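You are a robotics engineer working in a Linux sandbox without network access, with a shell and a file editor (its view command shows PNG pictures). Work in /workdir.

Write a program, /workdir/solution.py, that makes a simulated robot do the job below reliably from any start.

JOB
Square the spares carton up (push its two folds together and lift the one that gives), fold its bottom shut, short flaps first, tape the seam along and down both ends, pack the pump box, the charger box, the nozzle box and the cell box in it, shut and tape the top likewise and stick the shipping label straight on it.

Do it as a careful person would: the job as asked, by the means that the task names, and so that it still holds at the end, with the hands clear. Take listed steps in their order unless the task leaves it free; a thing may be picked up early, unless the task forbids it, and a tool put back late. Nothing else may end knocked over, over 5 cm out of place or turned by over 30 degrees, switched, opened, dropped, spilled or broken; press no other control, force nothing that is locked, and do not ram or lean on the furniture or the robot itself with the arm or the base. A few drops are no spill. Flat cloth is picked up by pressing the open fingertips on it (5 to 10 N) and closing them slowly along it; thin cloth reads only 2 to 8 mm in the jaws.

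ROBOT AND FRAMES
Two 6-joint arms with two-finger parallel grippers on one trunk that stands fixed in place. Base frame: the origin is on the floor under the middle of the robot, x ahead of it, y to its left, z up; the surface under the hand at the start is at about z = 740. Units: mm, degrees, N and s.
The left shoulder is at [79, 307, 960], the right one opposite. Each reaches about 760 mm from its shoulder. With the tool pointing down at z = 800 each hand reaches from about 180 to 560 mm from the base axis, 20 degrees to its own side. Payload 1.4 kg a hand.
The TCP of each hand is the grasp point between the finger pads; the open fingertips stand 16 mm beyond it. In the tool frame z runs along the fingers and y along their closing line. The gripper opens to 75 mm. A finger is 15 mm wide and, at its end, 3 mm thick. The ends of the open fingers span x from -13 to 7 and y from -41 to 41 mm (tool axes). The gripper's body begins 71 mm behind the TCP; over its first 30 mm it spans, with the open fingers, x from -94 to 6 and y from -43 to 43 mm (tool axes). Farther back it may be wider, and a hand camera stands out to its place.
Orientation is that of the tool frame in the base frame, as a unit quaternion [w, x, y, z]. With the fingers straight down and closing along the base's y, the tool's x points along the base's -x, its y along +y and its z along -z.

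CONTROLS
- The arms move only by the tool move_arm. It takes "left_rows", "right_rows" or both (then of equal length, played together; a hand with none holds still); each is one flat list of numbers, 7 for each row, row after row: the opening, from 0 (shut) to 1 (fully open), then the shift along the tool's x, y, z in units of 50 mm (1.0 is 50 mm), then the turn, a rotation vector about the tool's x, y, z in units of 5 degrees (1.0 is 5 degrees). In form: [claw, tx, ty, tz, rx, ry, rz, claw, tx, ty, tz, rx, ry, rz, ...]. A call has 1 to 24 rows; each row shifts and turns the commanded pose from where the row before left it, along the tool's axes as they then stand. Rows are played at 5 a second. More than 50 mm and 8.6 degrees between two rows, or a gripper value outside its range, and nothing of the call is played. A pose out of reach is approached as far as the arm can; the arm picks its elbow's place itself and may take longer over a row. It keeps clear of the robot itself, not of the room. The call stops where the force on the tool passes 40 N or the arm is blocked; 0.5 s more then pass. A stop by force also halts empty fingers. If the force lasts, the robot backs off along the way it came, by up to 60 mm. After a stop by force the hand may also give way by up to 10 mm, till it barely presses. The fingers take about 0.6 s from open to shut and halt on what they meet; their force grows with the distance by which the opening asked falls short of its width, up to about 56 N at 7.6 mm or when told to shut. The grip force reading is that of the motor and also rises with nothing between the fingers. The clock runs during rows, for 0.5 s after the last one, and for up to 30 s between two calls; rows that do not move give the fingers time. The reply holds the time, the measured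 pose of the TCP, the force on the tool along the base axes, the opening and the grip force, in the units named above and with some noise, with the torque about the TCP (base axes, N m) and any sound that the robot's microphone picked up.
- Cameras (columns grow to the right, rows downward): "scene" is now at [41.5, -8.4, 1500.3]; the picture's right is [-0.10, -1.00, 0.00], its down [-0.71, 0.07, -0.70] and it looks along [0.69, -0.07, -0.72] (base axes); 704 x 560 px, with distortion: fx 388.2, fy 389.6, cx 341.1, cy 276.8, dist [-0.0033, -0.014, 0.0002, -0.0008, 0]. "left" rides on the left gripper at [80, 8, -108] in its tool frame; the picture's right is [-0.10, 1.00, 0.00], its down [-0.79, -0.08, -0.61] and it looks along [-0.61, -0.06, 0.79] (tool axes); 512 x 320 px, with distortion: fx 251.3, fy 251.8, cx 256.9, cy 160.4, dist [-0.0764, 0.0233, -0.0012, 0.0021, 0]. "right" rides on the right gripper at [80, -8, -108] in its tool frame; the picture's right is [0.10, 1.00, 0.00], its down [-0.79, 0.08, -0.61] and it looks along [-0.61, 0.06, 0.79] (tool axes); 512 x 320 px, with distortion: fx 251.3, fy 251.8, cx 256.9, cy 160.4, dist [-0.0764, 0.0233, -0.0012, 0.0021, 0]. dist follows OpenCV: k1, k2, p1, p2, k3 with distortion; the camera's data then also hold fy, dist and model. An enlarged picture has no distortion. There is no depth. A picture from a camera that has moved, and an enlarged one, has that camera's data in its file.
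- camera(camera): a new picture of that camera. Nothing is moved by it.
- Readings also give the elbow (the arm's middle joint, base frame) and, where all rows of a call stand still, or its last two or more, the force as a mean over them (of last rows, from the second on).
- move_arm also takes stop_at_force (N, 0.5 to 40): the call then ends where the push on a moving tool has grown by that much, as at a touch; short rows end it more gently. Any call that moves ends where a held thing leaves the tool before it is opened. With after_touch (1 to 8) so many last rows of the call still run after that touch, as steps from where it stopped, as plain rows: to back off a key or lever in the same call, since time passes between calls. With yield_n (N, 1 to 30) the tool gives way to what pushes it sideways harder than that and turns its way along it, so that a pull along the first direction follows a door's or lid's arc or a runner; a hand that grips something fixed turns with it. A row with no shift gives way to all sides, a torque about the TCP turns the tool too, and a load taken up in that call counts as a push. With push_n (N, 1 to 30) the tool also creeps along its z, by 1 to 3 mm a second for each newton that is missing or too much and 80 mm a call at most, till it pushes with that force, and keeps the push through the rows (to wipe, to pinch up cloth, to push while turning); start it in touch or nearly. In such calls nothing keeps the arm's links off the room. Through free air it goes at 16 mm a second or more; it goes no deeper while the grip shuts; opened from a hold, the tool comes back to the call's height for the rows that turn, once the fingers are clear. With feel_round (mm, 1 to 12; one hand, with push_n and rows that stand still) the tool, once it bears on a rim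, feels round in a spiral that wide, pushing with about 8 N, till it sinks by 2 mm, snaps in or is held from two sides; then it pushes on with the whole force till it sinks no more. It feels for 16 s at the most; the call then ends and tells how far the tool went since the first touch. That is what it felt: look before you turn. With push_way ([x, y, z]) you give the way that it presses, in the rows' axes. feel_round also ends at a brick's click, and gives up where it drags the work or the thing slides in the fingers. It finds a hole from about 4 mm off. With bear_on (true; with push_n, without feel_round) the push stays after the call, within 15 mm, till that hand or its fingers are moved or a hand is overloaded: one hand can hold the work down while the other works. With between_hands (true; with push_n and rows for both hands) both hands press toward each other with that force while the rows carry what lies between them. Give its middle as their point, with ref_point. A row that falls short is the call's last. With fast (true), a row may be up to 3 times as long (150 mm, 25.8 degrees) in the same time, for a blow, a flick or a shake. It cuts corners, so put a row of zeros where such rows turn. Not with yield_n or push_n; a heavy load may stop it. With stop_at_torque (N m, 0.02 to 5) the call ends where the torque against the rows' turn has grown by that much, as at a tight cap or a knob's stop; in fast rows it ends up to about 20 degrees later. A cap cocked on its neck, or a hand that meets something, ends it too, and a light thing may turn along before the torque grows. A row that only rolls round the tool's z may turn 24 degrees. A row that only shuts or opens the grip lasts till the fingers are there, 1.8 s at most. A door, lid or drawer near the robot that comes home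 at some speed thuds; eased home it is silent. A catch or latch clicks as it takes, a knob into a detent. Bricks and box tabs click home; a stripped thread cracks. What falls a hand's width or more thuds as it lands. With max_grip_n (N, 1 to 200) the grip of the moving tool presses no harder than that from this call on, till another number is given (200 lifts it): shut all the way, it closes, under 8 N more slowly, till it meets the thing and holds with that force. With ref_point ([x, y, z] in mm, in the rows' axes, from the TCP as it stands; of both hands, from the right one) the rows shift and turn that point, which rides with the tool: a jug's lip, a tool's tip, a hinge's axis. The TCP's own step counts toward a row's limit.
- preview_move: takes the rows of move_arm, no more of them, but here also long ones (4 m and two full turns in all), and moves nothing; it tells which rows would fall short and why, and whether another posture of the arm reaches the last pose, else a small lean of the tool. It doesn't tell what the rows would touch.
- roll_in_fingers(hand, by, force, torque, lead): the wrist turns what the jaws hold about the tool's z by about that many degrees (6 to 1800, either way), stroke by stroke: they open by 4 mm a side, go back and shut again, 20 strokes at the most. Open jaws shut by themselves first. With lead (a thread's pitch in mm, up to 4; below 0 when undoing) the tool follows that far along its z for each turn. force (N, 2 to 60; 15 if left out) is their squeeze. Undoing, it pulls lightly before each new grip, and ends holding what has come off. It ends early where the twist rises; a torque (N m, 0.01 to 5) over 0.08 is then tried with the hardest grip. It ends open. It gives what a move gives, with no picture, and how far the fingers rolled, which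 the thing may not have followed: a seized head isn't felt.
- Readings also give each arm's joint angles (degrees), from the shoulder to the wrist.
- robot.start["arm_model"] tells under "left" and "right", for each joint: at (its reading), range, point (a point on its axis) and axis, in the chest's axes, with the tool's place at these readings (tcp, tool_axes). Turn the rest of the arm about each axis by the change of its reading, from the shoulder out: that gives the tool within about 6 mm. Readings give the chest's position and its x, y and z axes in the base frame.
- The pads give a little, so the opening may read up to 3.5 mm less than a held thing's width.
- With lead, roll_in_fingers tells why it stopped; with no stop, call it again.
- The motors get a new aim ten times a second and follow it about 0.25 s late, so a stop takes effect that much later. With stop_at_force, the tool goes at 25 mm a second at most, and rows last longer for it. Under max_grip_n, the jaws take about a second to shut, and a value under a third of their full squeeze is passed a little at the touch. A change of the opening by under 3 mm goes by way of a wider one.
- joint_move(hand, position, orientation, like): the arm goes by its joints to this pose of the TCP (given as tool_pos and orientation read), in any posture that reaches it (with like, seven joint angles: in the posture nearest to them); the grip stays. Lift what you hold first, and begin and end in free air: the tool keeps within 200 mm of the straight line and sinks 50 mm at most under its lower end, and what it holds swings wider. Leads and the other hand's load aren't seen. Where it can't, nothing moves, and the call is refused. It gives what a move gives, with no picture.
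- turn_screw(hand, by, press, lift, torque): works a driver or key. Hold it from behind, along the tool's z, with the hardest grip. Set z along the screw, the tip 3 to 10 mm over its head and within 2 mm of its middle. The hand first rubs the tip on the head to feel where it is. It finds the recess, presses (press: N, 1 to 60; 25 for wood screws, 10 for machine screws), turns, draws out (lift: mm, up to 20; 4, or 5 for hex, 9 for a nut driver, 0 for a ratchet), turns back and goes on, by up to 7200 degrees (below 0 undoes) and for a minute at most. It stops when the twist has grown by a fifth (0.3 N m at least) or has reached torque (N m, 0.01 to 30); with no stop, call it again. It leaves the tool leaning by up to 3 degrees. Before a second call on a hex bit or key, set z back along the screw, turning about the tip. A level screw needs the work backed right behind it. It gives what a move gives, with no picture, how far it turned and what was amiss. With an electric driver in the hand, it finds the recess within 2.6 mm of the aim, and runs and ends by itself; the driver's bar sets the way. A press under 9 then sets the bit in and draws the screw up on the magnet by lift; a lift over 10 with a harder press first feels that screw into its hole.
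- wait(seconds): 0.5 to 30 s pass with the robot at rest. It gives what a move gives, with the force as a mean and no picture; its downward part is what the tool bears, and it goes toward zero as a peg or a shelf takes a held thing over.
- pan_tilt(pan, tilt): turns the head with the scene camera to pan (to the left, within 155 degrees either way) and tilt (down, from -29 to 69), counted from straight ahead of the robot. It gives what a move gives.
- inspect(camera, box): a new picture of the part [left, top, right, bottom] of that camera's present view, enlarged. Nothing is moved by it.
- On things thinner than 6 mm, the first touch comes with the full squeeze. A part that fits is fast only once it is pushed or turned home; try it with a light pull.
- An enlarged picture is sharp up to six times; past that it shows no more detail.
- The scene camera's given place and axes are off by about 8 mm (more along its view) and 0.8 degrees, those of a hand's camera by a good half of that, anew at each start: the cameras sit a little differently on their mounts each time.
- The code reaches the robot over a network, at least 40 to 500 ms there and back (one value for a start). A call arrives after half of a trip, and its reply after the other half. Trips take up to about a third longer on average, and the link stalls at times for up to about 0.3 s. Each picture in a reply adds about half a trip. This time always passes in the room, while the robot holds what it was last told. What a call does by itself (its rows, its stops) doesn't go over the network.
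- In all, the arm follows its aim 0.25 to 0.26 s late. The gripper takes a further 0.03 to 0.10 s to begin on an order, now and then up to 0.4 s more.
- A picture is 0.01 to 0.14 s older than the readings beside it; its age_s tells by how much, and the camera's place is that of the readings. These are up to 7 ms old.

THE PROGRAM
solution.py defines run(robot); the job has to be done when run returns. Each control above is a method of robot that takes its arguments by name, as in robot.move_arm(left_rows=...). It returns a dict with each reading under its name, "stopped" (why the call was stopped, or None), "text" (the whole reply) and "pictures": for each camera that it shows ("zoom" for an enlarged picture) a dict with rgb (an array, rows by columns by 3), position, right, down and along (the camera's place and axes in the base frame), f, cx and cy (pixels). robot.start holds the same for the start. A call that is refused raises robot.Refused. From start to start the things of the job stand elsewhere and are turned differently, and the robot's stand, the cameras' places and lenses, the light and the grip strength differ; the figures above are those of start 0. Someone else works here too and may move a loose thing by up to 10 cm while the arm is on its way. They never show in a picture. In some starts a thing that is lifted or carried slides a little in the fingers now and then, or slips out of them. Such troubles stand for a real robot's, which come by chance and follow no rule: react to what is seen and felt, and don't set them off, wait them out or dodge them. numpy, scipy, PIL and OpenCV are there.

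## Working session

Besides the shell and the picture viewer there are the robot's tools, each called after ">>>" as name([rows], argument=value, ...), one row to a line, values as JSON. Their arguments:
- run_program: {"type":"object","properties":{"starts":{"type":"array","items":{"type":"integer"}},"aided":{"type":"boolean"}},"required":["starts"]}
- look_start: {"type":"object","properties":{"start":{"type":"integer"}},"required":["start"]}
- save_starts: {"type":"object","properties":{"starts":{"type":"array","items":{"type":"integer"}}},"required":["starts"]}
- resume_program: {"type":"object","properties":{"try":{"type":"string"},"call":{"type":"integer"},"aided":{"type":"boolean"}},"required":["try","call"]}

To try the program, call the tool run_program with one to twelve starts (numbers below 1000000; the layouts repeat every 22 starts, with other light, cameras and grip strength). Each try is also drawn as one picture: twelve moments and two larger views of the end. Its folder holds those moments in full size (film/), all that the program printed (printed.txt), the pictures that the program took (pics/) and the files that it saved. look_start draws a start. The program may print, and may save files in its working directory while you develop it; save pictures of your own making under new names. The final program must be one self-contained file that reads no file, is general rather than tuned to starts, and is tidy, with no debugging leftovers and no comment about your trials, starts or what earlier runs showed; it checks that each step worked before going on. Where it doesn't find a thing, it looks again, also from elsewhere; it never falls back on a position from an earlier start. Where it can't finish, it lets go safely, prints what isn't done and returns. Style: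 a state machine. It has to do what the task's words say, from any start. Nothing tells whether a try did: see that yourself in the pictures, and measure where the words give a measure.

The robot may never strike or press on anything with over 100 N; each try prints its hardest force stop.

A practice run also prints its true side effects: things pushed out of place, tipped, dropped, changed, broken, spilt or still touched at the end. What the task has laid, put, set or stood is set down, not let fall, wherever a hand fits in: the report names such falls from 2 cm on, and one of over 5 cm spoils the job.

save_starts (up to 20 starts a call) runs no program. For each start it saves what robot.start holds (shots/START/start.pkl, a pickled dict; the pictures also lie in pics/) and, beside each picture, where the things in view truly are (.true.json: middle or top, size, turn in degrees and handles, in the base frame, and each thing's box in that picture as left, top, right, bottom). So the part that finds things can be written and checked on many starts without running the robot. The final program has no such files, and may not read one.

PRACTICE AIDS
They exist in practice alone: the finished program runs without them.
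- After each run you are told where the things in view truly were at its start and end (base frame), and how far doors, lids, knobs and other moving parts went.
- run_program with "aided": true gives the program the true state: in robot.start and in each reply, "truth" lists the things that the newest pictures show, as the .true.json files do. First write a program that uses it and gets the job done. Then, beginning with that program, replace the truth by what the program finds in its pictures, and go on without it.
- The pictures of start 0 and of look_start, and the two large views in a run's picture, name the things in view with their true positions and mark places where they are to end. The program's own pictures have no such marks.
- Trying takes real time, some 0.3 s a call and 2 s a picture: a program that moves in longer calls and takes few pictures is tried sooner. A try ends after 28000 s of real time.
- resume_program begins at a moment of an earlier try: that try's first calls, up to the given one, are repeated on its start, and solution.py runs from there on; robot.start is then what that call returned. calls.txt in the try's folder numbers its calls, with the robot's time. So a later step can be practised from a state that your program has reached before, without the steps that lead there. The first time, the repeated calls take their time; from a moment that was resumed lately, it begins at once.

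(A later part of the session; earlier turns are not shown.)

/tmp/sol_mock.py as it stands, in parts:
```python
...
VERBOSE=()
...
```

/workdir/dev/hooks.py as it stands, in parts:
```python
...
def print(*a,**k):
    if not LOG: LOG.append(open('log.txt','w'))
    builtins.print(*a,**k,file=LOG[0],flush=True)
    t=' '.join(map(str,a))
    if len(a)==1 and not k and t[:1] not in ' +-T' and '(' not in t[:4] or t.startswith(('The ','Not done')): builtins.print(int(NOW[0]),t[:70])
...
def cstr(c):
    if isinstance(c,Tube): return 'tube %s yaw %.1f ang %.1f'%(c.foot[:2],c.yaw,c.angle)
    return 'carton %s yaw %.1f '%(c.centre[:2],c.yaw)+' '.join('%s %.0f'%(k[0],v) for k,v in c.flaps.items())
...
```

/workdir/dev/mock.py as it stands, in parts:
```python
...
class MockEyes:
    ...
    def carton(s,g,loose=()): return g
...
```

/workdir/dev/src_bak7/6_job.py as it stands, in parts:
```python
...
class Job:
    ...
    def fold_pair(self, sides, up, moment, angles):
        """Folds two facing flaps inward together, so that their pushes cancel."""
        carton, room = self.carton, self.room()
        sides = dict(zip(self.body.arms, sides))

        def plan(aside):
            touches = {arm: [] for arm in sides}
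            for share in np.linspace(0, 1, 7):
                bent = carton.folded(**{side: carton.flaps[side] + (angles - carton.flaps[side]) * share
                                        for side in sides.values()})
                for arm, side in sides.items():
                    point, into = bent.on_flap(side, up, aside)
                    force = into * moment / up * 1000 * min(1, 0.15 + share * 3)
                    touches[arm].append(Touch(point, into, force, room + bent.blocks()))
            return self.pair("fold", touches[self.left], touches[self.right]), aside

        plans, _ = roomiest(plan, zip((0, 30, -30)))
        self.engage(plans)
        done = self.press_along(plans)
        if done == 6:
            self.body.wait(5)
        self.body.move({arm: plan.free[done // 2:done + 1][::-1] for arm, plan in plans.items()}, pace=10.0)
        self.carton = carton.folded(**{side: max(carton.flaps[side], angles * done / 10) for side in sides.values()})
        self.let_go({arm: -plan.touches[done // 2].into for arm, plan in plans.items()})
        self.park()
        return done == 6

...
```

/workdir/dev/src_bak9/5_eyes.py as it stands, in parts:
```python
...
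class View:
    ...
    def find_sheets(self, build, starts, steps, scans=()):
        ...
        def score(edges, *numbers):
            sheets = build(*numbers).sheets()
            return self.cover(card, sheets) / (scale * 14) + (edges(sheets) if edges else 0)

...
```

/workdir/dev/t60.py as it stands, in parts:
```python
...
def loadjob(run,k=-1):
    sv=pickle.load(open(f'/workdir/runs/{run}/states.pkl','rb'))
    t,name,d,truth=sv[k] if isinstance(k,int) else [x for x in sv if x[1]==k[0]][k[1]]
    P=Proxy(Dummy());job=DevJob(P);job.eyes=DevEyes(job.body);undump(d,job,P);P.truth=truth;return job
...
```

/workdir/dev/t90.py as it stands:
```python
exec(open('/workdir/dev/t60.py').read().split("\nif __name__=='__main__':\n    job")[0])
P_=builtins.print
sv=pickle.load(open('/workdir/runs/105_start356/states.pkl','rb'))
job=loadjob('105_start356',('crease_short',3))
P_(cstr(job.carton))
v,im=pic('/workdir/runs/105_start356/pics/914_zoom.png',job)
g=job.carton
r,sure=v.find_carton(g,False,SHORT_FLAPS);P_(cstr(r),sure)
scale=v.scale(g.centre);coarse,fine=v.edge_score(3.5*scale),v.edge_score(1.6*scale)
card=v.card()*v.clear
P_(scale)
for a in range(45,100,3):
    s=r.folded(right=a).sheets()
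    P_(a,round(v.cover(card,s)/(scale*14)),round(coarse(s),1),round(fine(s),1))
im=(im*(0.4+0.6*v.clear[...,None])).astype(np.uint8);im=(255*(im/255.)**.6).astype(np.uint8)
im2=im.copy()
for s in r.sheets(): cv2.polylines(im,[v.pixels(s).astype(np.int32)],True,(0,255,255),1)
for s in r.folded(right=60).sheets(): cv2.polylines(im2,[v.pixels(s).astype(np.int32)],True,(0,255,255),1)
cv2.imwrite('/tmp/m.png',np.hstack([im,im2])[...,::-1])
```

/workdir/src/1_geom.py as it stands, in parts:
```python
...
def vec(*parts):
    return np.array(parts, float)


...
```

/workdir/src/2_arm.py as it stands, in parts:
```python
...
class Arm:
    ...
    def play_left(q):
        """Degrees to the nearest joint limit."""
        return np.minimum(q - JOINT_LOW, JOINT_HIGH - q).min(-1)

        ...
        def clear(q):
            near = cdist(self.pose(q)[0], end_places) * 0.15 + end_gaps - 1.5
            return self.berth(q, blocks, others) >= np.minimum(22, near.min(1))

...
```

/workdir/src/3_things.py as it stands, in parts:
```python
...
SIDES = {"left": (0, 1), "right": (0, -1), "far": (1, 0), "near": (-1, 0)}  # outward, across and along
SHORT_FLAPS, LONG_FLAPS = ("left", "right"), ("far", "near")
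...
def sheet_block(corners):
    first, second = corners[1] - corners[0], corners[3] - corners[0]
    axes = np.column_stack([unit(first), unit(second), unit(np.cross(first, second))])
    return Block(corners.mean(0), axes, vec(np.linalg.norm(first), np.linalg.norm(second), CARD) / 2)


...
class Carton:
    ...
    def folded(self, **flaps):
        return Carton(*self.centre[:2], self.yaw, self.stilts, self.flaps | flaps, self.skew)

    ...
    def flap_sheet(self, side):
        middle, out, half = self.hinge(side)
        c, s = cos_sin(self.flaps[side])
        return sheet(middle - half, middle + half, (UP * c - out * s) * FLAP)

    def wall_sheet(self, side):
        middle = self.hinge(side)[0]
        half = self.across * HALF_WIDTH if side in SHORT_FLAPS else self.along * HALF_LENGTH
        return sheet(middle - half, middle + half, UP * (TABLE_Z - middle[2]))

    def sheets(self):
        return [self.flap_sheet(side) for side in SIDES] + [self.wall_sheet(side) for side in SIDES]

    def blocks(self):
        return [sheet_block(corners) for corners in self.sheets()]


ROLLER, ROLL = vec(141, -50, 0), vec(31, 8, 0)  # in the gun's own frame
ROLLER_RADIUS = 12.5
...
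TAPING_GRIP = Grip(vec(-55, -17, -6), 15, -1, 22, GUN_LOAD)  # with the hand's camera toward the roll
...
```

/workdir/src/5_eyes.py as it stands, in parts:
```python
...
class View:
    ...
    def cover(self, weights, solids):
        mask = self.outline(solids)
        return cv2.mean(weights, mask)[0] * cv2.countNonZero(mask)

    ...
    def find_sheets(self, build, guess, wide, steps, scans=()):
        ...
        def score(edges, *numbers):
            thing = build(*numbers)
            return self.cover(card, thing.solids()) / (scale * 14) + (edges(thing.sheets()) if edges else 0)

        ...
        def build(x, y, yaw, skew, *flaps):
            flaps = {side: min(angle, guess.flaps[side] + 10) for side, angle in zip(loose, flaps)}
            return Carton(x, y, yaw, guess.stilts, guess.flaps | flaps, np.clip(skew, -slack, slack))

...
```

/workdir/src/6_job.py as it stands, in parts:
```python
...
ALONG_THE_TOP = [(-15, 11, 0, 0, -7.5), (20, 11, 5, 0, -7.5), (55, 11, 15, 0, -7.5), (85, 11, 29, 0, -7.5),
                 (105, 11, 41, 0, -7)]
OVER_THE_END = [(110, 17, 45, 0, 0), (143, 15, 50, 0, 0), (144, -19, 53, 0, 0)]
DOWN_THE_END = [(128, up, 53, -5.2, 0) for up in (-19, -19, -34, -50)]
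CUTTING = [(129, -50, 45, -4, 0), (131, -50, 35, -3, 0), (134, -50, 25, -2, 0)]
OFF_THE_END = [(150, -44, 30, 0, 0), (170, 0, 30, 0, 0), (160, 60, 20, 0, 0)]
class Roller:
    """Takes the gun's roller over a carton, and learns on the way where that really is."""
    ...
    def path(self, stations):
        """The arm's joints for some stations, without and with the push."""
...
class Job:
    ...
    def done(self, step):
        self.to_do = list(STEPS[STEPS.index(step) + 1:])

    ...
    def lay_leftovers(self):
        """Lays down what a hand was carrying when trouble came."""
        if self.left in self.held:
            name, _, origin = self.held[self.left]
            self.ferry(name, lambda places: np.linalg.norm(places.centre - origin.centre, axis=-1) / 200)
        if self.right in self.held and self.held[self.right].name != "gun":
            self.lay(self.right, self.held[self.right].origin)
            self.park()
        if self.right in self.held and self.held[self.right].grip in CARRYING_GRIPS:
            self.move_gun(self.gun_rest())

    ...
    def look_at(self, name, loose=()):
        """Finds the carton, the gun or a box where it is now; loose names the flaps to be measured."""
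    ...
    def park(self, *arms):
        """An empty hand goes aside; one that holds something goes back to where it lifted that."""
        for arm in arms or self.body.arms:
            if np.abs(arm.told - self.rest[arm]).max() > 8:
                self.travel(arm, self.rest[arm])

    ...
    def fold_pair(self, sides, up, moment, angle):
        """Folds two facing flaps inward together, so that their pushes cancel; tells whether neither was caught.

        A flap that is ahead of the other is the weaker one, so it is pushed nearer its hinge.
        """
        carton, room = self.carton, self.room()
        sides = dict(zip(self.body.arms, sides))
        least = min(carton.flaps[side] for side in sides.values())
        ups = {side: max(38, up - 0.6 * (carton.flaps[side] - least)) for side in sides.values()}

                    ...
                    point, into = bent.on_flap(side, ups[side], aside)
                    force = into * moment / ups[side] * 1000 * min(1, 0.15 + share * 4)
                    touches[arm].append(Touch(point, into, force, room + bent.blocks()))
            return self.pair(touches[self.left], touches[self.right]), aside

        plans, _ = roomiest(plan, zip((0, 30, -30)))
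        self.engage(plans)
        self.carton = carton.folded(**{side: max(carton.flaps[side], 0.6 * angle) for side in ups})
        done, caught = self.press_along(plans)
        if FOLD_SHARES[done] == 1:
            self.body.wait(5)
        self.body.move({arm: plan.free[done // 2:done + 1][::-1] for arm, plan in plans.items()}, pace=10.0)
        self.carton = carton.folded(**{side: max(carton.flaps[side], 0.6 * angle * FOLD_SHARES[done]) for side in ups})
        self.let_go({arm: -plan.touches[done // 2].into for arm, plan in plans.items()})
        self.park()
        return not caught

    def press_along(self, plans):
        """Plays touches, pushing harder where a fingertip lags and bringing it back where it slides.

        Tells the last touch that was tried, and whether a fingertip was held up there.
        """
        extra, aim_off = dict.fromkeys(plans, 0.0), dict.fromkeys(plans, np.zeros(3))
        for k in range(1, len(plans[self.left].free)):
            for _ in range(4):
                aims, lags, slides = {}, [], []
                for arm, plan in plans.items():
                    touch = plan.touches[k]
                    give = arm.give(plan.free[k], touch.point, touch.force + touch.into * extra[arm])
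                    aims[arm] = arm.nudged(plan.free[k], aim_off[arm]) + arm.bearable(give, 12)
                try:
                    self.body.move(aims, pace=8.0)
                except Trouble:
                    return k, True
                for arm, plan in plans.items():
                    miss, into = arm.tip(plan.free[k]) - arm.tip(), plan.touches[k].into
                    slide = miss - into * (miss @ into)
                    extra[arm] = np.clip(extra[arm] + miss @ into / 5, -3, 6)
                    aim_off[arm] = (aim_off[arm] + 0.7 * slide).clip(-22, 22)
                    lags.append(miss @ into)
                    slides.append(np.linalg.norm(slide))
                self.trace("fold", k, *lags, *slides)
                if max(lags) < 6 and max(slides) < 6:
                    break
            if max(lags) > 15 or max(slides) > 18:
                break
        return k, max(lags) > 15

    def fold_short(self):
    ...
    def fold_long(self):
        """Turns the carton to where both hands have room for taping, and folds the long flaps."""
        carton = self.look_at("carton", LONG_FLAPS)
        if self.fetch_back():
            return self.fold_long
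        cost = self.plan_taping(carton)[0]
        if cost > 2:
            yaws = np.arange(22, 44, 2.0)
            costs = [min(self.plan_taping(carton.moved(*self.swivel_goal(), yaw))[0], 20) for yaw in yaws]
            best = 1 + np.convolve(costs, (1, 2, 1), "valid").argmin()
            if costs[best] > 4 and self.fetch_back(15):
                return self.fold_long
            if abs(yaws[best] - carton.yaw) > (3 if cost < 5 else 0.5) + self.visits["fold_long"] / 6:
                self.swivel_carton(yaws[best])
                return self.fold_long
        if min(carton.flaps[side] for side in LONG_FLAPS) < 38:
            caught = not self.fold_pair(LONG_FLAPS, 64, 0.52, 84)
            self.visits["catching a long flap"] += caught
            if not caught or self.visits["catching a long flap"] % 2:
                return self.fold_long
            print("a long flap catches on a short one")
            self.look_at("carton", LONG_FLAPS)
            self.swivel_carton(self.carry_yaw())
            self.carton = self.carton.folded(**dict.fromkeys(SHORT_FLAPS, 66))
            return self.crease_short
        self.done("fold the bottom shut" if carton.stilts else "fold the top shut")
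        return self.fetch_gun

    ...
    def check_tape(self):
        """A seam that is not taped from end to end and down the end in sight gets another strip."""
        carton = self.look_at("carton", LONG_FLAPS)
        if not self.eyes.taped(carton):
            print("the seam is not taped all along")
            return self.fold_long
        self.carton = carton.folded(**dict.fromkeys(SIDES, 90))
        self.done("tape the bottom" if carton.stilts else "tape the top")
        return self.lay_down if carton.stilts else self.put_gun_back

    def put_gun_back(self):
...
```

View /tmp/m.png

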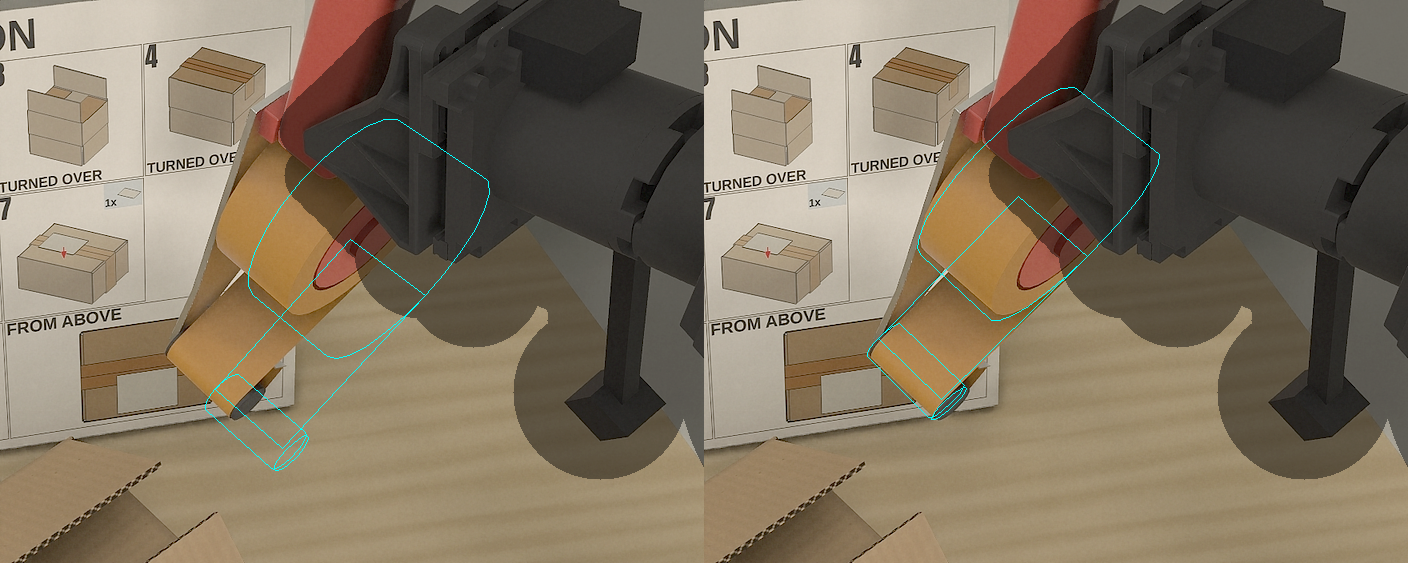

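```bash
cd /workdir; export OMP_NUM_THREADS=1 OPENBLAS_NUM_THREADS=1; cat > dev/t92.py <<'EOF'
exec(open('/workdir/dev/t60.py').read().split("\nif __name__=='__main__':\n    job")[0])
P_=builtins.print
np.set_printoptions(precision=0,suppress=True,linewidth=200)
job=loadjob('105_start371',('put_gun_down',0))
c=job.carton.folded(**dict.fromkeys(SIDES,90));P_(cstr(c),job.right.offsets)
job.right.load=TAPING_GRIP.load
r=Roller(job.body,c)
S=ALONG_THE_TOP+OVER_THE_END+DOWN_THE_END+CUTTING+OFF_THE_END
for sh in(0,10,20):
    r.shift=vec(0,sh,0);f,p=r.path(S);P_(sh)
    for s,a,b in zip(S,f,p): P_(s,a,b-a,job.right.play_left(a).round())
EOF
python dev/t92.py; grep -n -A14 "^def taping_axes" src/*.py; grep -n "TAPING_GRIP =" -A3 src/*.py
```

```text
carton [ 370. -200.] yaw 30.5 l 90 r 90 f 90 n 90 [-0.  1.  1.  9. -2. -2.]
0
(-15, 11, 0, 0, -7.5) [ -3. -34. 121.  10.  59.  -8.] [ 0.  1.  2.  7.  1. -1.] 54.0
(20, 11, 5, 0, -7.5) [ 15. -40. 123.  11.  77.  -7.] [ 0.  1.  2.  9.  1. -0.] 48.0
(55, 11, 15, 0, -7.5) [ 45. -41. 124.  11. 109.  -9.] [ 0.  1.  2.  9. -1.  1.] 47.0
(85, 11, 29, 0, -7.5) [ 72. -31. 124.   6. 139. -13.] [ 0.  1.  2.  5. -2.  4.] 39.0
(105, 11, 41, 0, -7) [ 84. -18. 122.  -0. 153. -19.] [ 0.  1.  1.  1. -3.  5.] 25.0
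(110, 17, 45, 0, 0) [ 87. -14. 120.  -1. 156. -21.] [0. 0. 0. 0. 0. 0.] 22.0
(143, 15, 50, 0, 0) [ 92.  -3. 114.  -1. 162. -21.] [0. 0. 0. 0. 0. 0.] 16.0
(144, -19, 53, 0, 0) [ 93.   1. 119. -11. 163. -24.] [0. 0. 0. 0. 0. 0.] 15.0
(128, -19, 53, -5.2, 0) [ 92.  -2. 123. -14. 162. -26.] [-1.  0.  1.  6.  5. -5.] 16.0
(128, -19, 53, -5.2, 0) [ 92.  -2. 123. -14. 162. -26.] [-1.  0.  1.  6.  5. -5.] 16.0
(128, -34, 53, -5.2, 0) [ 92.  -1. 126. -17. 162. -26.] [-1.  0.  1.  6.  5. -5.] 16.0
(128, -50, 53, -5.2, 0) [ 92.   1. 128. -21. 162. -26.] [-1.  0.  1.  6.  5. -5.] 16.0
(129, -50, 45, -4, 0) [ 89.  -7. 129. -16. 158. -19.] [-1.  0.  1.  5.  4. -4.] 20.0
(131, -50, 35, -3, 0) [ 84. -17. 131. -10. 151. -12.] [-1.  0.  1.  4.  3. -4.] 27.0
(134, -50, 25, -2, 0) [ 78. -26. 133.  -6. 143.  -6.] [-0.  0.  0.  2.  2. -3.] 35.0
(150, -44, 30, 0, 0) [ 84. -18. 128.  -5. 150.  -7.] [0. 0. 0. 0. 0. 0.] 28.0
(170, 0, 30, 0, 0) [ 86. -15. 115.   6. 152.  -5.] [0. 0. 0. 0. 0. 0.] 26.0
(160, 60, 20, 0, 0) [ 78. -22. 103.  20. 142.  -1.] [0. 0. 0. 0. 0. 0.] 36.0
10
(-15, 11, 0, 0, -7.5) [ -0. -35. 122.  10.  62.  -7.] [ 0.  1.  2.  8.  1. -1.] 53.0
(20, 11, 5, 0, -7.5) [ 18. -41. 124.  12.  81.  -6.] [ 0.  1.  2.  9.  0. -0.] 47.0
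(55, 11, 15, 0, -7.5) [ 49. -40. 124.  11. 113.  -8.] [ 0.  1.  2.  8. -1.  1.] 48.0
(85, 11, 29, 0, -7.5) [ 74. -29. 123.   6. 140. -12.] [ 0.  1.  2.  4. -3.  4.] 38.0
(105, 11, 41, 0, -7) [ 85. -16. 120.   0. 154. -18.] [ 0.  1.  1.  1. -4.  5.] 24.0
(110, 17, 45, 0, 0) [ 88. -12. 118.  -0. 157. -20.] [0. 0. 0. 0. 0. 0.] 21.0
(143, 15, 50, 0, 0) [ 93.  -1. 111.  -0. 163. -20.] [0. 0. 0. 0. 0. 0.] 15.0
(144, -19, 53, 0, 0) [ 94.   3. 117. -10. 164. -22.] [0. 0. 0. 0. 0. 0.] 14.0
(128, -19, 53, -5.2, 0) [ 92.  -0. 121. -12. 163. -24.] [-1.  0.  1.  6.  5. -5.] 15.0
(128, -19, 53, -5.2, 0) [ 92.  -0. 121. -12. 163. -24.] [-1.  0.  1.  6.  5. -5.] 15.0
(128, -34, 53, -5.2, 0) [ 92.   1. 123. -16. 163. -24.] [-1.  0.  1.  6.  5. -5.] 15.0
(128, -50, 53, -5.2, 0) [ 92.   3. 126. -20. 163. -24.] [-1.  0.  1.  6.  5. -5.] 15.0
(129, -50, 45, -4, 0) [ 90.  -5. 127. -14. 159. -18.] [-1.  0.  1.  5.  4. -4.] 19.0
(131, -50, 35, -3, 0) [ 86. -15. 129.  -9. 152. -11.] [-1.  0.  1.  4.  3. -4.] 26.0
(134, -50, 25, -2, 0) [ 80. -24. 131.  -5. 144.  -5.] [-0.  0.  0.  3.  2. -3.] 34.0
(150, -44, 30, 0, 0) [ 85. -16. 126.  -5. 151.  -6.] [0. 0. 0. 0. 0. 0.] 27.0
(170, 0, 30, 0, 0) [ 88. -13. 113.   7. 153.  -4.] [0. 0. 0. 0. 0. 0.] 25.0
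(160, 60, 20, 0, 0) [ 80. -20. 102.  21. 143.  -0.] [0. 0. 0. 0. 0. 0.] 35.0
20
(-15, 11, 0, 0, -7.5) [  3. -37. 122.  11.  64.  -6.] [ 0.  1.  2.  8.  1. -1.] 51.0
(20, 11, 5, 0, -7.5) [ 22. -41. 124.  12.  84.  -5.] [ 0.  1.  2.  9.  0. -0.] 47.0
(55, 11, 15, 0, -7.5) [ 52. -39. 124.  11. 116.  -7.] [ 0.  1.  2.  8. -1.  1.] 49.0
(85, 11, 29, 0, -7.5) [ 76. -27. 121.   6. 142. -11.] [ 0.  1.  2.  4. -3.  4.] 36.0
(105, 11, 41, 0, -7) [ 87. -14. 118.   1. 155. -17.] [ 0.  1.  1.  1. -4.  5.] 23.0
(110, 17, 45, 0, 0) [ 89. -10. 116.   1. 158. -19.] [0. 0. 0. 0. 0. 0.] 20.0
(143, 15, 50, 0, 0) [ 94.   1. 109.   1. 163. -19.] [0. 0. 0. 0. 0. 0.] 15.0
(144, -19, 53, 0, 0) [ 94.   5. 115.  -8. 165. -21.] [0. 0. 0. 0. 0. 0.] 13.0
(128, -19, 53, -5.2, 0) [ 93.   2. 118. -11. 164. -23.] [-1.  0.  1.  6.  5. -5.] 14.0
(128, -19, 53, -5.2, 0) [ 93.   2. 118. -11. 164. -23.] [-1.  0.  1.  6.  5. -5.] 14.0
(128, -34, 53, -5.2, 0) [ 93.   3. 121. -14. 164. -23.] [-1.  0.  1.  6.  5. -5.] 14.0
(128, -50, 53, -5.2, 0) [ 93.   4. 123. -18. 164. -23.] [-1.  0.  1.  6.  5. -5.] 14.0
(129, -50, 45, -4, 0) [ 91.  -3. 125. -13. 160. -17.] [-1.  0.  1.  5.  4. -4.] 18.0
(131, -50, 35, -3, 0) [ 87. -13. 127.  -8. 154. -10.] [-1.  0.  1.  4.  3. -4.] 24.0
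(134, -50, 25, -2, 0) [ 81. -22. 130.  -5. 146.  -4.] [-0.  0.  0.  3.  2. -3.] 32.0
(150, -44, 30, 0, 0) [ 86. -14. 124.  -4. 152.  -5.] [0. 0. 0. 0. 0. 0.] 26.0
(170, 0, 30, 0, 0) [ 89. -11. 111.   8. 154.  -3.] [0. 0. 0. 0. 0. 0.] 24.0
(160, 60, 20, 0, 0) [ 81. -18. 101.  21. 145.   1.] [0. 0. 0. 0. 0. 0.] 33.0
src/3_things.py:168:def taping_axes(along, tilt):
src/3_things.py-169-    """The gun's axes as it rolls along a direction, roller down, its handle tilted forward by tilt."""
src/3_things.py-170-    c, s = cos_sin(tilt)
src/3_things.py-171-    x, y = -UP * c - along * s, UP * s - along * c
src/3_things.py-172-    return np.column_stack([x, y, np.cross(x, y)])
src/3_things.py-173-
src/3_things.py-174-
src/3_things.py-175-BOX_SIZES = {"pump": vec(105, 36, 34), "charger": vec(85, 46, 34), "nozzle": vec(70, 44, 28), "cell": vec(60, 36, 22)}
src/3_things.py-176-LABEL_SIZE = vec(114, 76)
src/3_things.py-177-LABEL_Z = 815.0
src/3_things.py-178-
src/3_things.py-179-
src/3_things.py-180-def box_block(name, x, y, yaw, floor=TABLE_Z):
src/3_things.py-181-    return Block(vec(x, y, floor + BOX_SIZES[name][2] / 2), yawed(yaw), BOX_SIZES[name] / 2)
src/3_things.py-182-
src/3_things.py:163:TAPING_GRIP = Grip(vec(-55, -17, -6), 15, -1, 22, GUN_LOAD)  # with the hand's camera toward the roll
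src/3_things.py-164-CARRYING_GRIPS = [Grip(vec(x, -17, -5), lean, 1, 22, GUN_LOAD)  # each reaches farther than the one before
src/3_things.py-165-                  for x, lean in ((-70, 10), (-70, 22), (-70, 34), (-70, 46), (-95, 50), (-122, 52))]
src/3_things.py-166-
```

```bash
cd /workdir; export OMP_NUM_THREADS=1 OPENBLAS_NUM_THREADS=1; cp -r src dev/src_bak10; sed -n 1,58p src/3_things.py; grep -n -B2 -A10 "class DevRoller\|def rtrace\|Roller.trace" dev/hooks.py | cut -c1-330
```

```text
# ---------------------------------------------------------------------------------------------- the things

HALF_LENGTH, HALF_WIDTH, HALF_HEIGHT = 121.75, 86.75, 50.75  # the carton, to the middle of its card
CARD = 3.5
FLAP = 86.0
SHORT_HINGE = 47.0
SIDES = {"left": (0, 1), "right": (0, -1), "far": (1, 0), "near": (-1, 0)}  # outward, across and along
SHORT_FLAPS, LONG_FLAPS = ("left", "right"), ("far", "near")


def sheet(start, end, reach):
    """The four corners of a sheet that reaches out from the edge start-end."""
    return np.array([start, end, end + reach, start + reach])


def sheet_block(corners):
    first, second = corners[1] - corners[0], corners[3] - corners[0]
    axes = np.column_stack([unit(first), unit(second), unit(np.cross(first, second))])
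    return Block(corners.mean(0), axes, vec(np.linalg.norm(first), np.linalg.norm(second), CARD) / 2)


class Tube:
    """The carton as it lies on one long wall, from flat (angle 0) to square (angle 90); its far end may be shut."""

    def __init__(self, x, y, yaw, angle, shut=False):
        self.foot = vec(x, y, TABLE_Z + CARD / 2)  # the middle of the wall that lies on the table
        self.yaw, self.angle, self.shut = yaw, angle, shut
        self.ahead, self.along = yawed(yaw)[:, 0], yawed(yaw)[:, 1]

    def bent(self, angle, shove=0.0):
        """The same at another angle, and shoved to the right."""
        return Tube(*(self.foot - self.along * shove)[:2], self.yaw, angle, self.shut)

    def slope(self):
        c, s = cos_sin(self.angle)
        return UP * s - self.along * c

    def on_wall(self, side, up):
        """A point on the outside of the left (1) or right (-1) wall, and the direction into that wall."""
        into = side * np.cross(self.ahead, self.slope())
        return self.foot + self.along * side * HALF_LENGTH + self.slope() * up - into * CARD / 2, into

    def sheets(self):
        low = [self.foot + self.along * side * HALF_LENGTH for side in (1, -1)]
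        high = [corner + self.slope() * 2 * HALF_WIDTH + UP * max(0, CARD - self.angle / 4) for corner in low]
        walls = ((low[0], low[1], HALF_HEIGHT), (high[0], high[1], HALF_HEIGHT),
                 (low[0], high[0], SHORT_HINGE), (low[1], high[1], SHORT_HINGE))
        return [sheet(a - self.ahead * (hinge + FLAP), b - self.ahead * (hinge + FLAP),
                      self.ahead * (2 * hinge + FLAP * (2 - self.shut))) for a, b, hinge in walls]

    def blocks(self):
        return [sheet_block(corners) for corners in self.sheets()]

    def middle(self):
        return self.foot + self.slope() * HALF_WIDTH


class Carton:
147-    A=s.arm;o,G=s.grip.thing_pose(*A.pose());ro=o+G@ROLLER;c=s.carton;r=lambda v:' '.join('%.0f'%x for x in v)
148-    print('    roll',r(st),'|',r((ro-c.top)@c.axes),'| F',A.push(ro)@c.axes,'sh',r(s.shift),'| ao',r(s.aim_off),s.body.robot.last.get('heard') or '',brief(s.body.robot)[:26])
149:Roller.trace=roll_trace
150-def patch(job):
151-    if CALFROM:
152-        d=pickle.load(open(CALFROM,'rb'));job.eyes.sightings=[(getattr(job.body,s[0]),*s[1:]) for s in d];job.eyes.calibrate()
153-    if job.eyes.table_top is None: job.eyes.table_top=job.table
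154-    job.eyes.head=None;job.eyes.turn_head(HEAD)
155-def run(robot):
156-    P=Proxy(robot);job=DevJob(P)
157-    job.eyes=DevEyes(job.body)
158-    state=job.start;saves=[]
159-    if RESUME:
```

```bash
cd /workdir; export OMP_NUM_THREADS=1 OPENBLAS_NUM_THREADS=1; for f in runs/10[0-5]_start*/log.txt; do awk -v f=$f '/^== fold_long/{s=1; l=$0} /^== (crease|fetch_gun|fold_short)/{if(n>1)print f,n,t; n=0;s=0;t=""} /plan fold_pair/&&s{n++; m=l; sub(/.* f /,"f ",m); sub(/ err.*/,"",m); t=t" | "m}' $f; done
python - <<'EOF'
import sys;sys.path.insert(0,'dev');from ed import Ed
e=Ed('src/3_things.py')
e.rep('''    def blocks(self):
        return [sheet_block(corners) for corners in self.sheets()]

    def middle(self):
        return self.foot''','''    solids = sheets

    def blocks(self):
        return [sheet_block(corners) for corners in self.sheets()]

    def middle(self):
        return self.foot''')
e.rep('''        return [self.flap_sheet(side) for side in SIDES] + [self.wall_sheet(side) for side in SIDES]
''','''        return [self.flap_sheet(side) for side in SIDES] + [self.wall_sheet(side) for side in SIDES]

    def solids(self):
        """Where the picture shows card: with the bottom shut, that is also between the walls."""
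        sheets = self.sheets()
        return sheets if self.stilts else sheets[:4] + [np.vstack(sheets[4:])]
''')
e=Ed('src/5_eyes.py')
e.rep('''            sheets = build(*numbers).sheets()
            return self.cover(card, sheets) / (scale * 14) + (edges(sheets) if edges else 0)''','''            thing = build(*numbers)
            return self.cover(card, thing.solids()) / (scale * 14) + (edges(thing.sheets()) if edges else 0)''')
s=open('dev/hooks.py').read()
s=s.replace("Roller.trace=roll_trace","""    if VERBOSE is True or 'roll' in VERBOSE: print('        told',r(A.told),'read',r(A.read),'L',r(s.body.left.told),'read',r(s.body.left.read),s.body.robot.last.get('text','')[:0],s.body.robot.t)
Roller.trace=roll_trace""")
open('dev/hooks.py','w').write(s)
EOF
python dev/build.py RECOVER=6 LOOKS=False VERBOSE=roll at=105_start371:tape:0 UNTIL=put_gun_down; python dev/t90.py | head -2
```

```text
runs/104_start330/log.txt 2  | f -2 n 3 | f 35 n 36
runs/105_start356/log.txt 5  | f -1 n 3 | f -0 n 4 | f -0 n 4 | f -0 n 4 | f -0 n 4
resume 105_start371 call 471 971.6 971.6
carton [ 332.7 -169.4] yaw 1.2 l 66 r 76 f 0 n 0
carton [ 332.4 -169.1] yaw 1.1 l 65 r 60 f 0 n 0 0.894964460657806
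```

```bash
cd /workdir; export OMP_NUM_THREADS=1 OPENBLAS_NUM_THREADS=1; python - <<'EOF'
import sys;sys.path.insert(0,'dev');from ed import Ed
e=Ed('src/6_job.py')
e.rep('''            caught = not self.fold_pair(LONG_FLAPS, 64, 0.52, 84)
            self.visits["catching a long flap"] += caught
            if not caught or self.visits["catching a long flap"] % 2:
                return self.fold_long
            print("a long flap catches on a short one")
            self.look_at("carton", LONG_FLAPS)
''','''            self.visits["folding the long flaps"] += 1
            if self.visits["folding the long flaps"] % 3:
                self.fold_pair(LONG_FLAPS, 64, 0.52, 84)
                return self.fold_long
            print("a long flap catches on a short one")
''')
e.rep('''so that their pushes cancel; tells whether neither was caught.''','''so that their pushes cancel.''')
e.rep('''        done, caught = self.press_along(plans)''','''        done = self.press_along(plans)''')
e.rep('''        self.park()
        return not caught
''','''        self.park()
''')
e.rep('''        Tells the last touch that was tried, and whether a fingertip was held up there.
''','''        Tells the last touch that was tried.
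''')
e.rep("                    return k, True\n","                    return k\n")
e.rep("        return k, max(lags) > 15\n","        return k\n")
e.rep('''        self.done("tape the bottom" if carton.stilts else "tape the top")
''','''        self.done("tape the bottom" if carton.stilts else "tape the top")
        self.visits.clear()
''')
EOF
grep -n "visits\[" src/6_job.py; python dev/build.py RECOVER=6 LOOKS=False VERBOSE=roll at=105_start371:tape:0 UNTIL=put_gun_down
```

```text
113:        self.visits[name] += 1
114:        if self.visits[name] > MOST_VISITS:
188:        if total_cost(plans) > limit * (1 if self.visits["lacking room"] < 3 else 2):
189:            self.visits["lacking room"] += 1
200:        return self.visits["moving the " + name] < 3 and not self.held
338:        chance = np.random.default_rng(self.visits["calibrate_in_air"])
348:        chance, (near, far) = np.random.default_rng(self.visits["calibrate_on_table"]), self.table
446:        height = right.tip()[2] + CREASE_HEIGHTS[self.visits["squeezing"] % len(CREASE_HEIGHTS)]
448:        self.visits["squeezing"] += 1
641:        if plans[self.right].cost > 2.3 and tube.foot[1] < self.spot[1] + 15 and self.visits["shove_left"] < 4:
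674:        if np.linalg.norm(carton.centre[:2] - self.spot) < leeway or self.visits["fetching the carton back"] >= 6:
676:        self.visits["fetching the carton back"] += 1
806:            if abs(yaws[best] - carton.yaw) > (3 if cost < 5 else 0.5) + self.visits["fold_long"] / 6:
810:            self.visits["folding the long flaps"] += 1
811:            if self.visits["folding the long flaps"] % 3:
1004:        patience = 0.5 * self.visits["centre_pump"]
1046:        self.visits["moving the " + name] += 1
1075:        if taking[0][0] > 2.5 and self.visits["dragging the " + name] < 3:
1111:        self.visits["dragging the " + name] += 1
resume 105_start371 call 471 971.6 971.6
```

>>> resume_program(try="105_start371", call=471, aided=true)

```text
start 371: the program ran to its end; ended at 1107 s after 59 calls; force stops 0; side effects: sp gun is still touched; picture: runs/106_start371/film.png
truly, at the start (base frame, mm): spares carton middle [425.0, -200.0, 742.0], turned -90.0 degrees; pump box middle [318.0, 107.0, 757.0], turned 148.0 degrees; spares carton inside top [380.0, -200.0, 828.0], turned -90.0 degrees; charger box middle [556.0, -24.0, 757.0], turned -179.0 degrees; nozzle box middle [468.0, -1.0, 754.0], turned -90.0 degrees; cell box middle [390.0, 12.0, 751.0], turned -95.0 degrees; shipping label middle [665.0, 10.0, 815.0], turned -90.0 degrees; folded teal t-shirt middle [307.0, 346.0, 769.0], turned -89.0 degrees; spares carton left bottom flap middle [335.0, -165.0, 749.0], turned to 0.0 degrees (shut 90.0, open 0.0); spares carton front bottom flap middle [331.0, -200.0, 742.0], turned to 0.0 degrees (shut 90.0, open 0.0); folded teal t-shirt middle [315.0, 337.0, 749.0], turned -91.0 degrees; spares carton left wall middle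 [425.0, -165.0, 749.0], turned to 2.0 degrees (shut 90.0, open 0.0); spares carton back bottom flap middle [331.0, -370.0, 752.0], turned to 0.0 degrees (shut 90.0, open 0.0); spares carton back wall middle [425.0, -370.0, 752.0], turned to 178.0 degrees (shut 90.0, open 0.0); spares carton left top flap middle [515.0, -165.0, 749.0], turned to 0.0 degrees (shut 90.0, open 0.0); spares carton front top flap middle [519.0, -200.0, 742.0], turned to 0.0 degrees (shut 90.0, open 0.0)
truly, at the end (base frame, mm): spares carton middle [312.0, -250.0, 876.0], turned -58.0 degrees; pump box middle [318.0, 107.0, 757.0], turned 148.0 degrees; spares carton inside top [386.0, -204.0, 921.0], turned -58.0 degrees; charger box middle [556.0, -24.0, 757.0], turned -179.0 degrees; nozzle box middle [490.0, 79.0, 754.0], turned -93.0 degrees; cell box middle [390.0, 12.0, 751.0], turned -95.0 degrees; shipping label middle [665.0, 10.0, 815.0], turned -90.0 degrees; red tape gun middle [493.0, -627.0, 800.0], turned 31.0 degrees; spares carton right top flap middle [449.0, -305.0, 787.0], turned to -0.0 degrees (shut 90.0, open 0.0); spares carton right wall middle [450.0, -305.0, 876.0], turned to 91.4 degrees (shut 90.0, open 0.0); folded teal t-shirt middle [307.0, 346.0, 769.0], turned -89.0 degrees; folded teal t-shirt middle [315.0, 337.0, 749.0], turned -91.0 degrees; spares carton right bottom flap middle [426.0, -270.0, 921.0], turned to 93.2 degrees (shut 90.0, open 0.0); spares carton front top flap middle [314.0, -249.0, 783.0], turned to 2.2 degrees (shut 90.0, open 0.0); carton leaflet middle [689.0, -285.0, 873.0], turned -90.0 degrees
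truly, parts that move: spares carton left bottom flap turns from 90 (shut) to 0 (open) degrees: 0 at the start, 0 to 159.1 on the way, 93.9 at the end; spares carton front bottom flap turns from 90 (shut) to 0 (open) degrees: 0 at the start, -2.1 to 90.4 on the way, 90.3 at the end; spares carton left wall turns from 90 (shut) to 0 (open) degrees: 2 at the start, 2 to 135 on the way, 91.4 at the end; spares carton back bottom flap turns from 90 (shut) to 0 (open) degrees: 0 at the start, -2.1 to 90.3 on the way, 90.3 at the end; spares carton back wall turns from 90 (shut) to 0 (open) degrees: 178 at the start, 45 to 178 on the way, 88.6 at the end; spares carton left top flap turns from 90 (shut) to 0 (open) degrees: 0 at the start, 0 to 0 on the way, 0 at the end; spares carton front top flap turns from 90 (shut) to 0 (open) degrees: 0 at the start, 0 to 2.4 on the way, 2.2 at the end; spares carton back top flap turns from 90 (shut) to 0 (open) degrees: 0 at the start, -3 to 1.6 on the way, -0.7 at the end
1073 tape: the gun is held up
```

```bash
cd /workdir; tail -32 runs/106_start371/log.txt | cut -c1-170; tail -22 runs/106_start371/calls.txt
```

```text
        told -26 -15 105 8 35 -13 read -26 -13 106 12 36 -12 L 57 36 81 42 90 2 read 57 31 77 36 90 2  1028.6
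    roll -108 11 0 0 -5 | -2 -103 12 | F [ 1.2 -0.1 -6.1] sh 0 4 1 | ao -0 -1 -1 rip [312.0, -249.0, 876.0] y-5
        told -21 -22 114 8 43 -18 read -21 -22 114 9 43 -16 L 57 36 81 42 90 2 read 57 31 77 36 89 2  1030.8
    roll -108 11 0 0 -8 | -1 -104 10 | F [ 0.6  0.2 -7.6] sh 0 4 -1 | ao 0 -1 -1  [312.0, -249.0, 876.0] y-5
        told -21 -21 115 10 44 -18 read -21 -22 114 9 44 -16 L 57 36 81 42 90 2 read 57 31 77 36 89 2  1032.2
    roll -80 11 0 0 -8 | 1 -91 10 | F [ 0.4  0.7 -7.3] sh 0 4 -1 | ao -0 5 -1 rip [312.0, -249.0, 876.0] y-5
        told -16 -26 118 9 48 -16 read -17 -26 118 8 48 -16 L 57 36 81 42 90 2 read 57 31 77 36 89 2  1034.0
    roll -50 11 0 0 -8 | 3 -56 11 | F [ 0.1  0.9 -7.2] sh 0 4 -0 | ao -1 10 -1 rip [312.0, -249.0, 876.0] y-5
        told -9 -32 122 10 55 -13 read -10 -32 121 8 55 -12 L 57 36 81 42 90 2 read 57 31 77 36 89 2  1036.0
  plan tape l 0.99 (-95,39)-(-95,39)
    roll -15 11 0 0 -8 | 1 -15 11 | F [-0.1  1.  -7.1] sh 0 4 -0 | ao -2 12 -1 rip [310.0, -250.0, 876.0] y-5
        told 0 -38 125 12 64 -9 read 0 -38 124 9 65 -9 L 36 44 78 43 59 14 read 36 38 74 36 49 17  1052.5
    roll 20 11 5 0 -8 | 0 26 10 | F [-1.1  0.9 -6.3] sh 0 4 -1 | ao -2 11 -1 rip [310.0, -250.0, 876.0] y-5
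        told 21 -43 126 15 85 -8 read 21 -43 126 11 86 -8 L 36 44 78 43 59 14 read 36 38 74 36 49 17  1055.1
    roll 55 11 15 0 -8 | -0 65 10 | F [-1.1  0.5 -6.5] sh 0 4 -1 | ao -2 8 -1 rip [310.0, -250.0, 876.0] y-5
        told 52 -41 127 13 117 -9 read 52 -41 125 10 117 -9 L 36 44 78 43 59 14 read 36 38 74 36 49 17  1057.9
    roll 85 11 29 0 -8 | -4 92 10 | F [-0.3  0.4 -7.1] sh 0 4 -1 | ao -0 6 -1 rip, rip [310.0, -250.0, 876.0] y-5
        told 76 -30 125 6 143 -12 read 76 -30 124 5 144 -14 L 36 44 78 43 59 14 read 36 38 74 36 49 17  1061.1
    roll 105 11 41 0 -7 | -1 109 9 | F [-2.4  1.6 -5.5] sh 0 4 -1 | ao 0 6 -1 rip [310.0, -250.0, 876.0] y-5
        told 87 -17 123 -3 155 -18 read 86 -17 123 -2 156 -21 L 36 44 78 43 59 14 read 36 38 74 36 49 17  1063.8
    roll 110 17 45 0 0 | -3 112 16 | F [0.  1.2 1.2] sh 0 4 -1 | ao 2 7 -1  [310.0, -250.0, 876.0] y-5
        told 89 -14 119 -5 161 -26 read 89 -13 120 -3 159 -23 L 36 44 78 43 59 14 read 36 38 74 36 49 17  1065.6
    roll 143 15 50 0 0 | 1 148 15 | F [-1.7  1.   0. ] sh 0 4 -1 | ao 1 6 -1  [310.0, -250.0, 876.0] y-5
        told 94 -3 113 -5 167 -27 read 93 -2 114 -5 164 -25 L 36 44 78 43 59 14 read 36 38 74 36 49 17  1068.0
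    roll 144 -19 53 0 0 | 0 147 -17 | F [-1.1  0.2 -1.2] sh 0 4 -1 | ao 1 7 -3  [310.0, -250.0, 876.0] y-5
        told 95 2 119 -15 168 -30 read 94 3 120 -16 166 -28 L 36 44 78 43 59 14 read 36 38 74 36 49 17  1070.2
    roll 128 -19 53 -5 0 | -1 146 -27 | F [ 5.9 -7.3  0.7] sh 0 15 -1 | ao 2 7 1 rip [311.0, -249.0, 876.0] y-5
        told 92 -1 124 -12 172 -37 read 94 -0 123 -17 165 -26 L 36 44 78 43 59 14 read 36 38 74 36 49 17  1072.5
    roll 128 -19 53 -5 0 | -27 87 14 | F [3.1 3.2 3.1] sh 0 15 -1 | ao 8 7 -5 snap [312.0, -250.0, 876.0] y-5
        told 93 1 121 -10 173 -35 read 93 2 121 -7 172 -30 L 36 44 78 43 59 14 read 36 38 74 36 49 17  1073.9
tape: the gun is held up
  !! right hand out of reach, approached as far as the arm can: row 5 (row 5: the arm would meet the robot's body; short by 3.0 mm and 0.0 degrees)
509 1050.3 s move_arm
510 1052.5 s move_arm
511 1055.1 s move_arm
512 1057.9 s move_arm
513 1061.1 s move_arm
514 1063.8 s move_arm
515 1065.6 s move_arm
516 1068.0 s move_arm
517 1070.2 s move_arm
518 1072.5 s move_arm
519 1073.9 s move_arm
520 1075.0 s joint_move
521 1076.0 s joint_move
522 1078.5 s move_arm
523 1084.1 s move_arm
524 1085.6 s move_arm
525 1087.4 s move_arm
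526 1088.4 s joint_move
527 1089.4 s move_arm
528 1097.1 s move_arm
529 1102.7 s move_arm
530 1107.0 s move_arm
```

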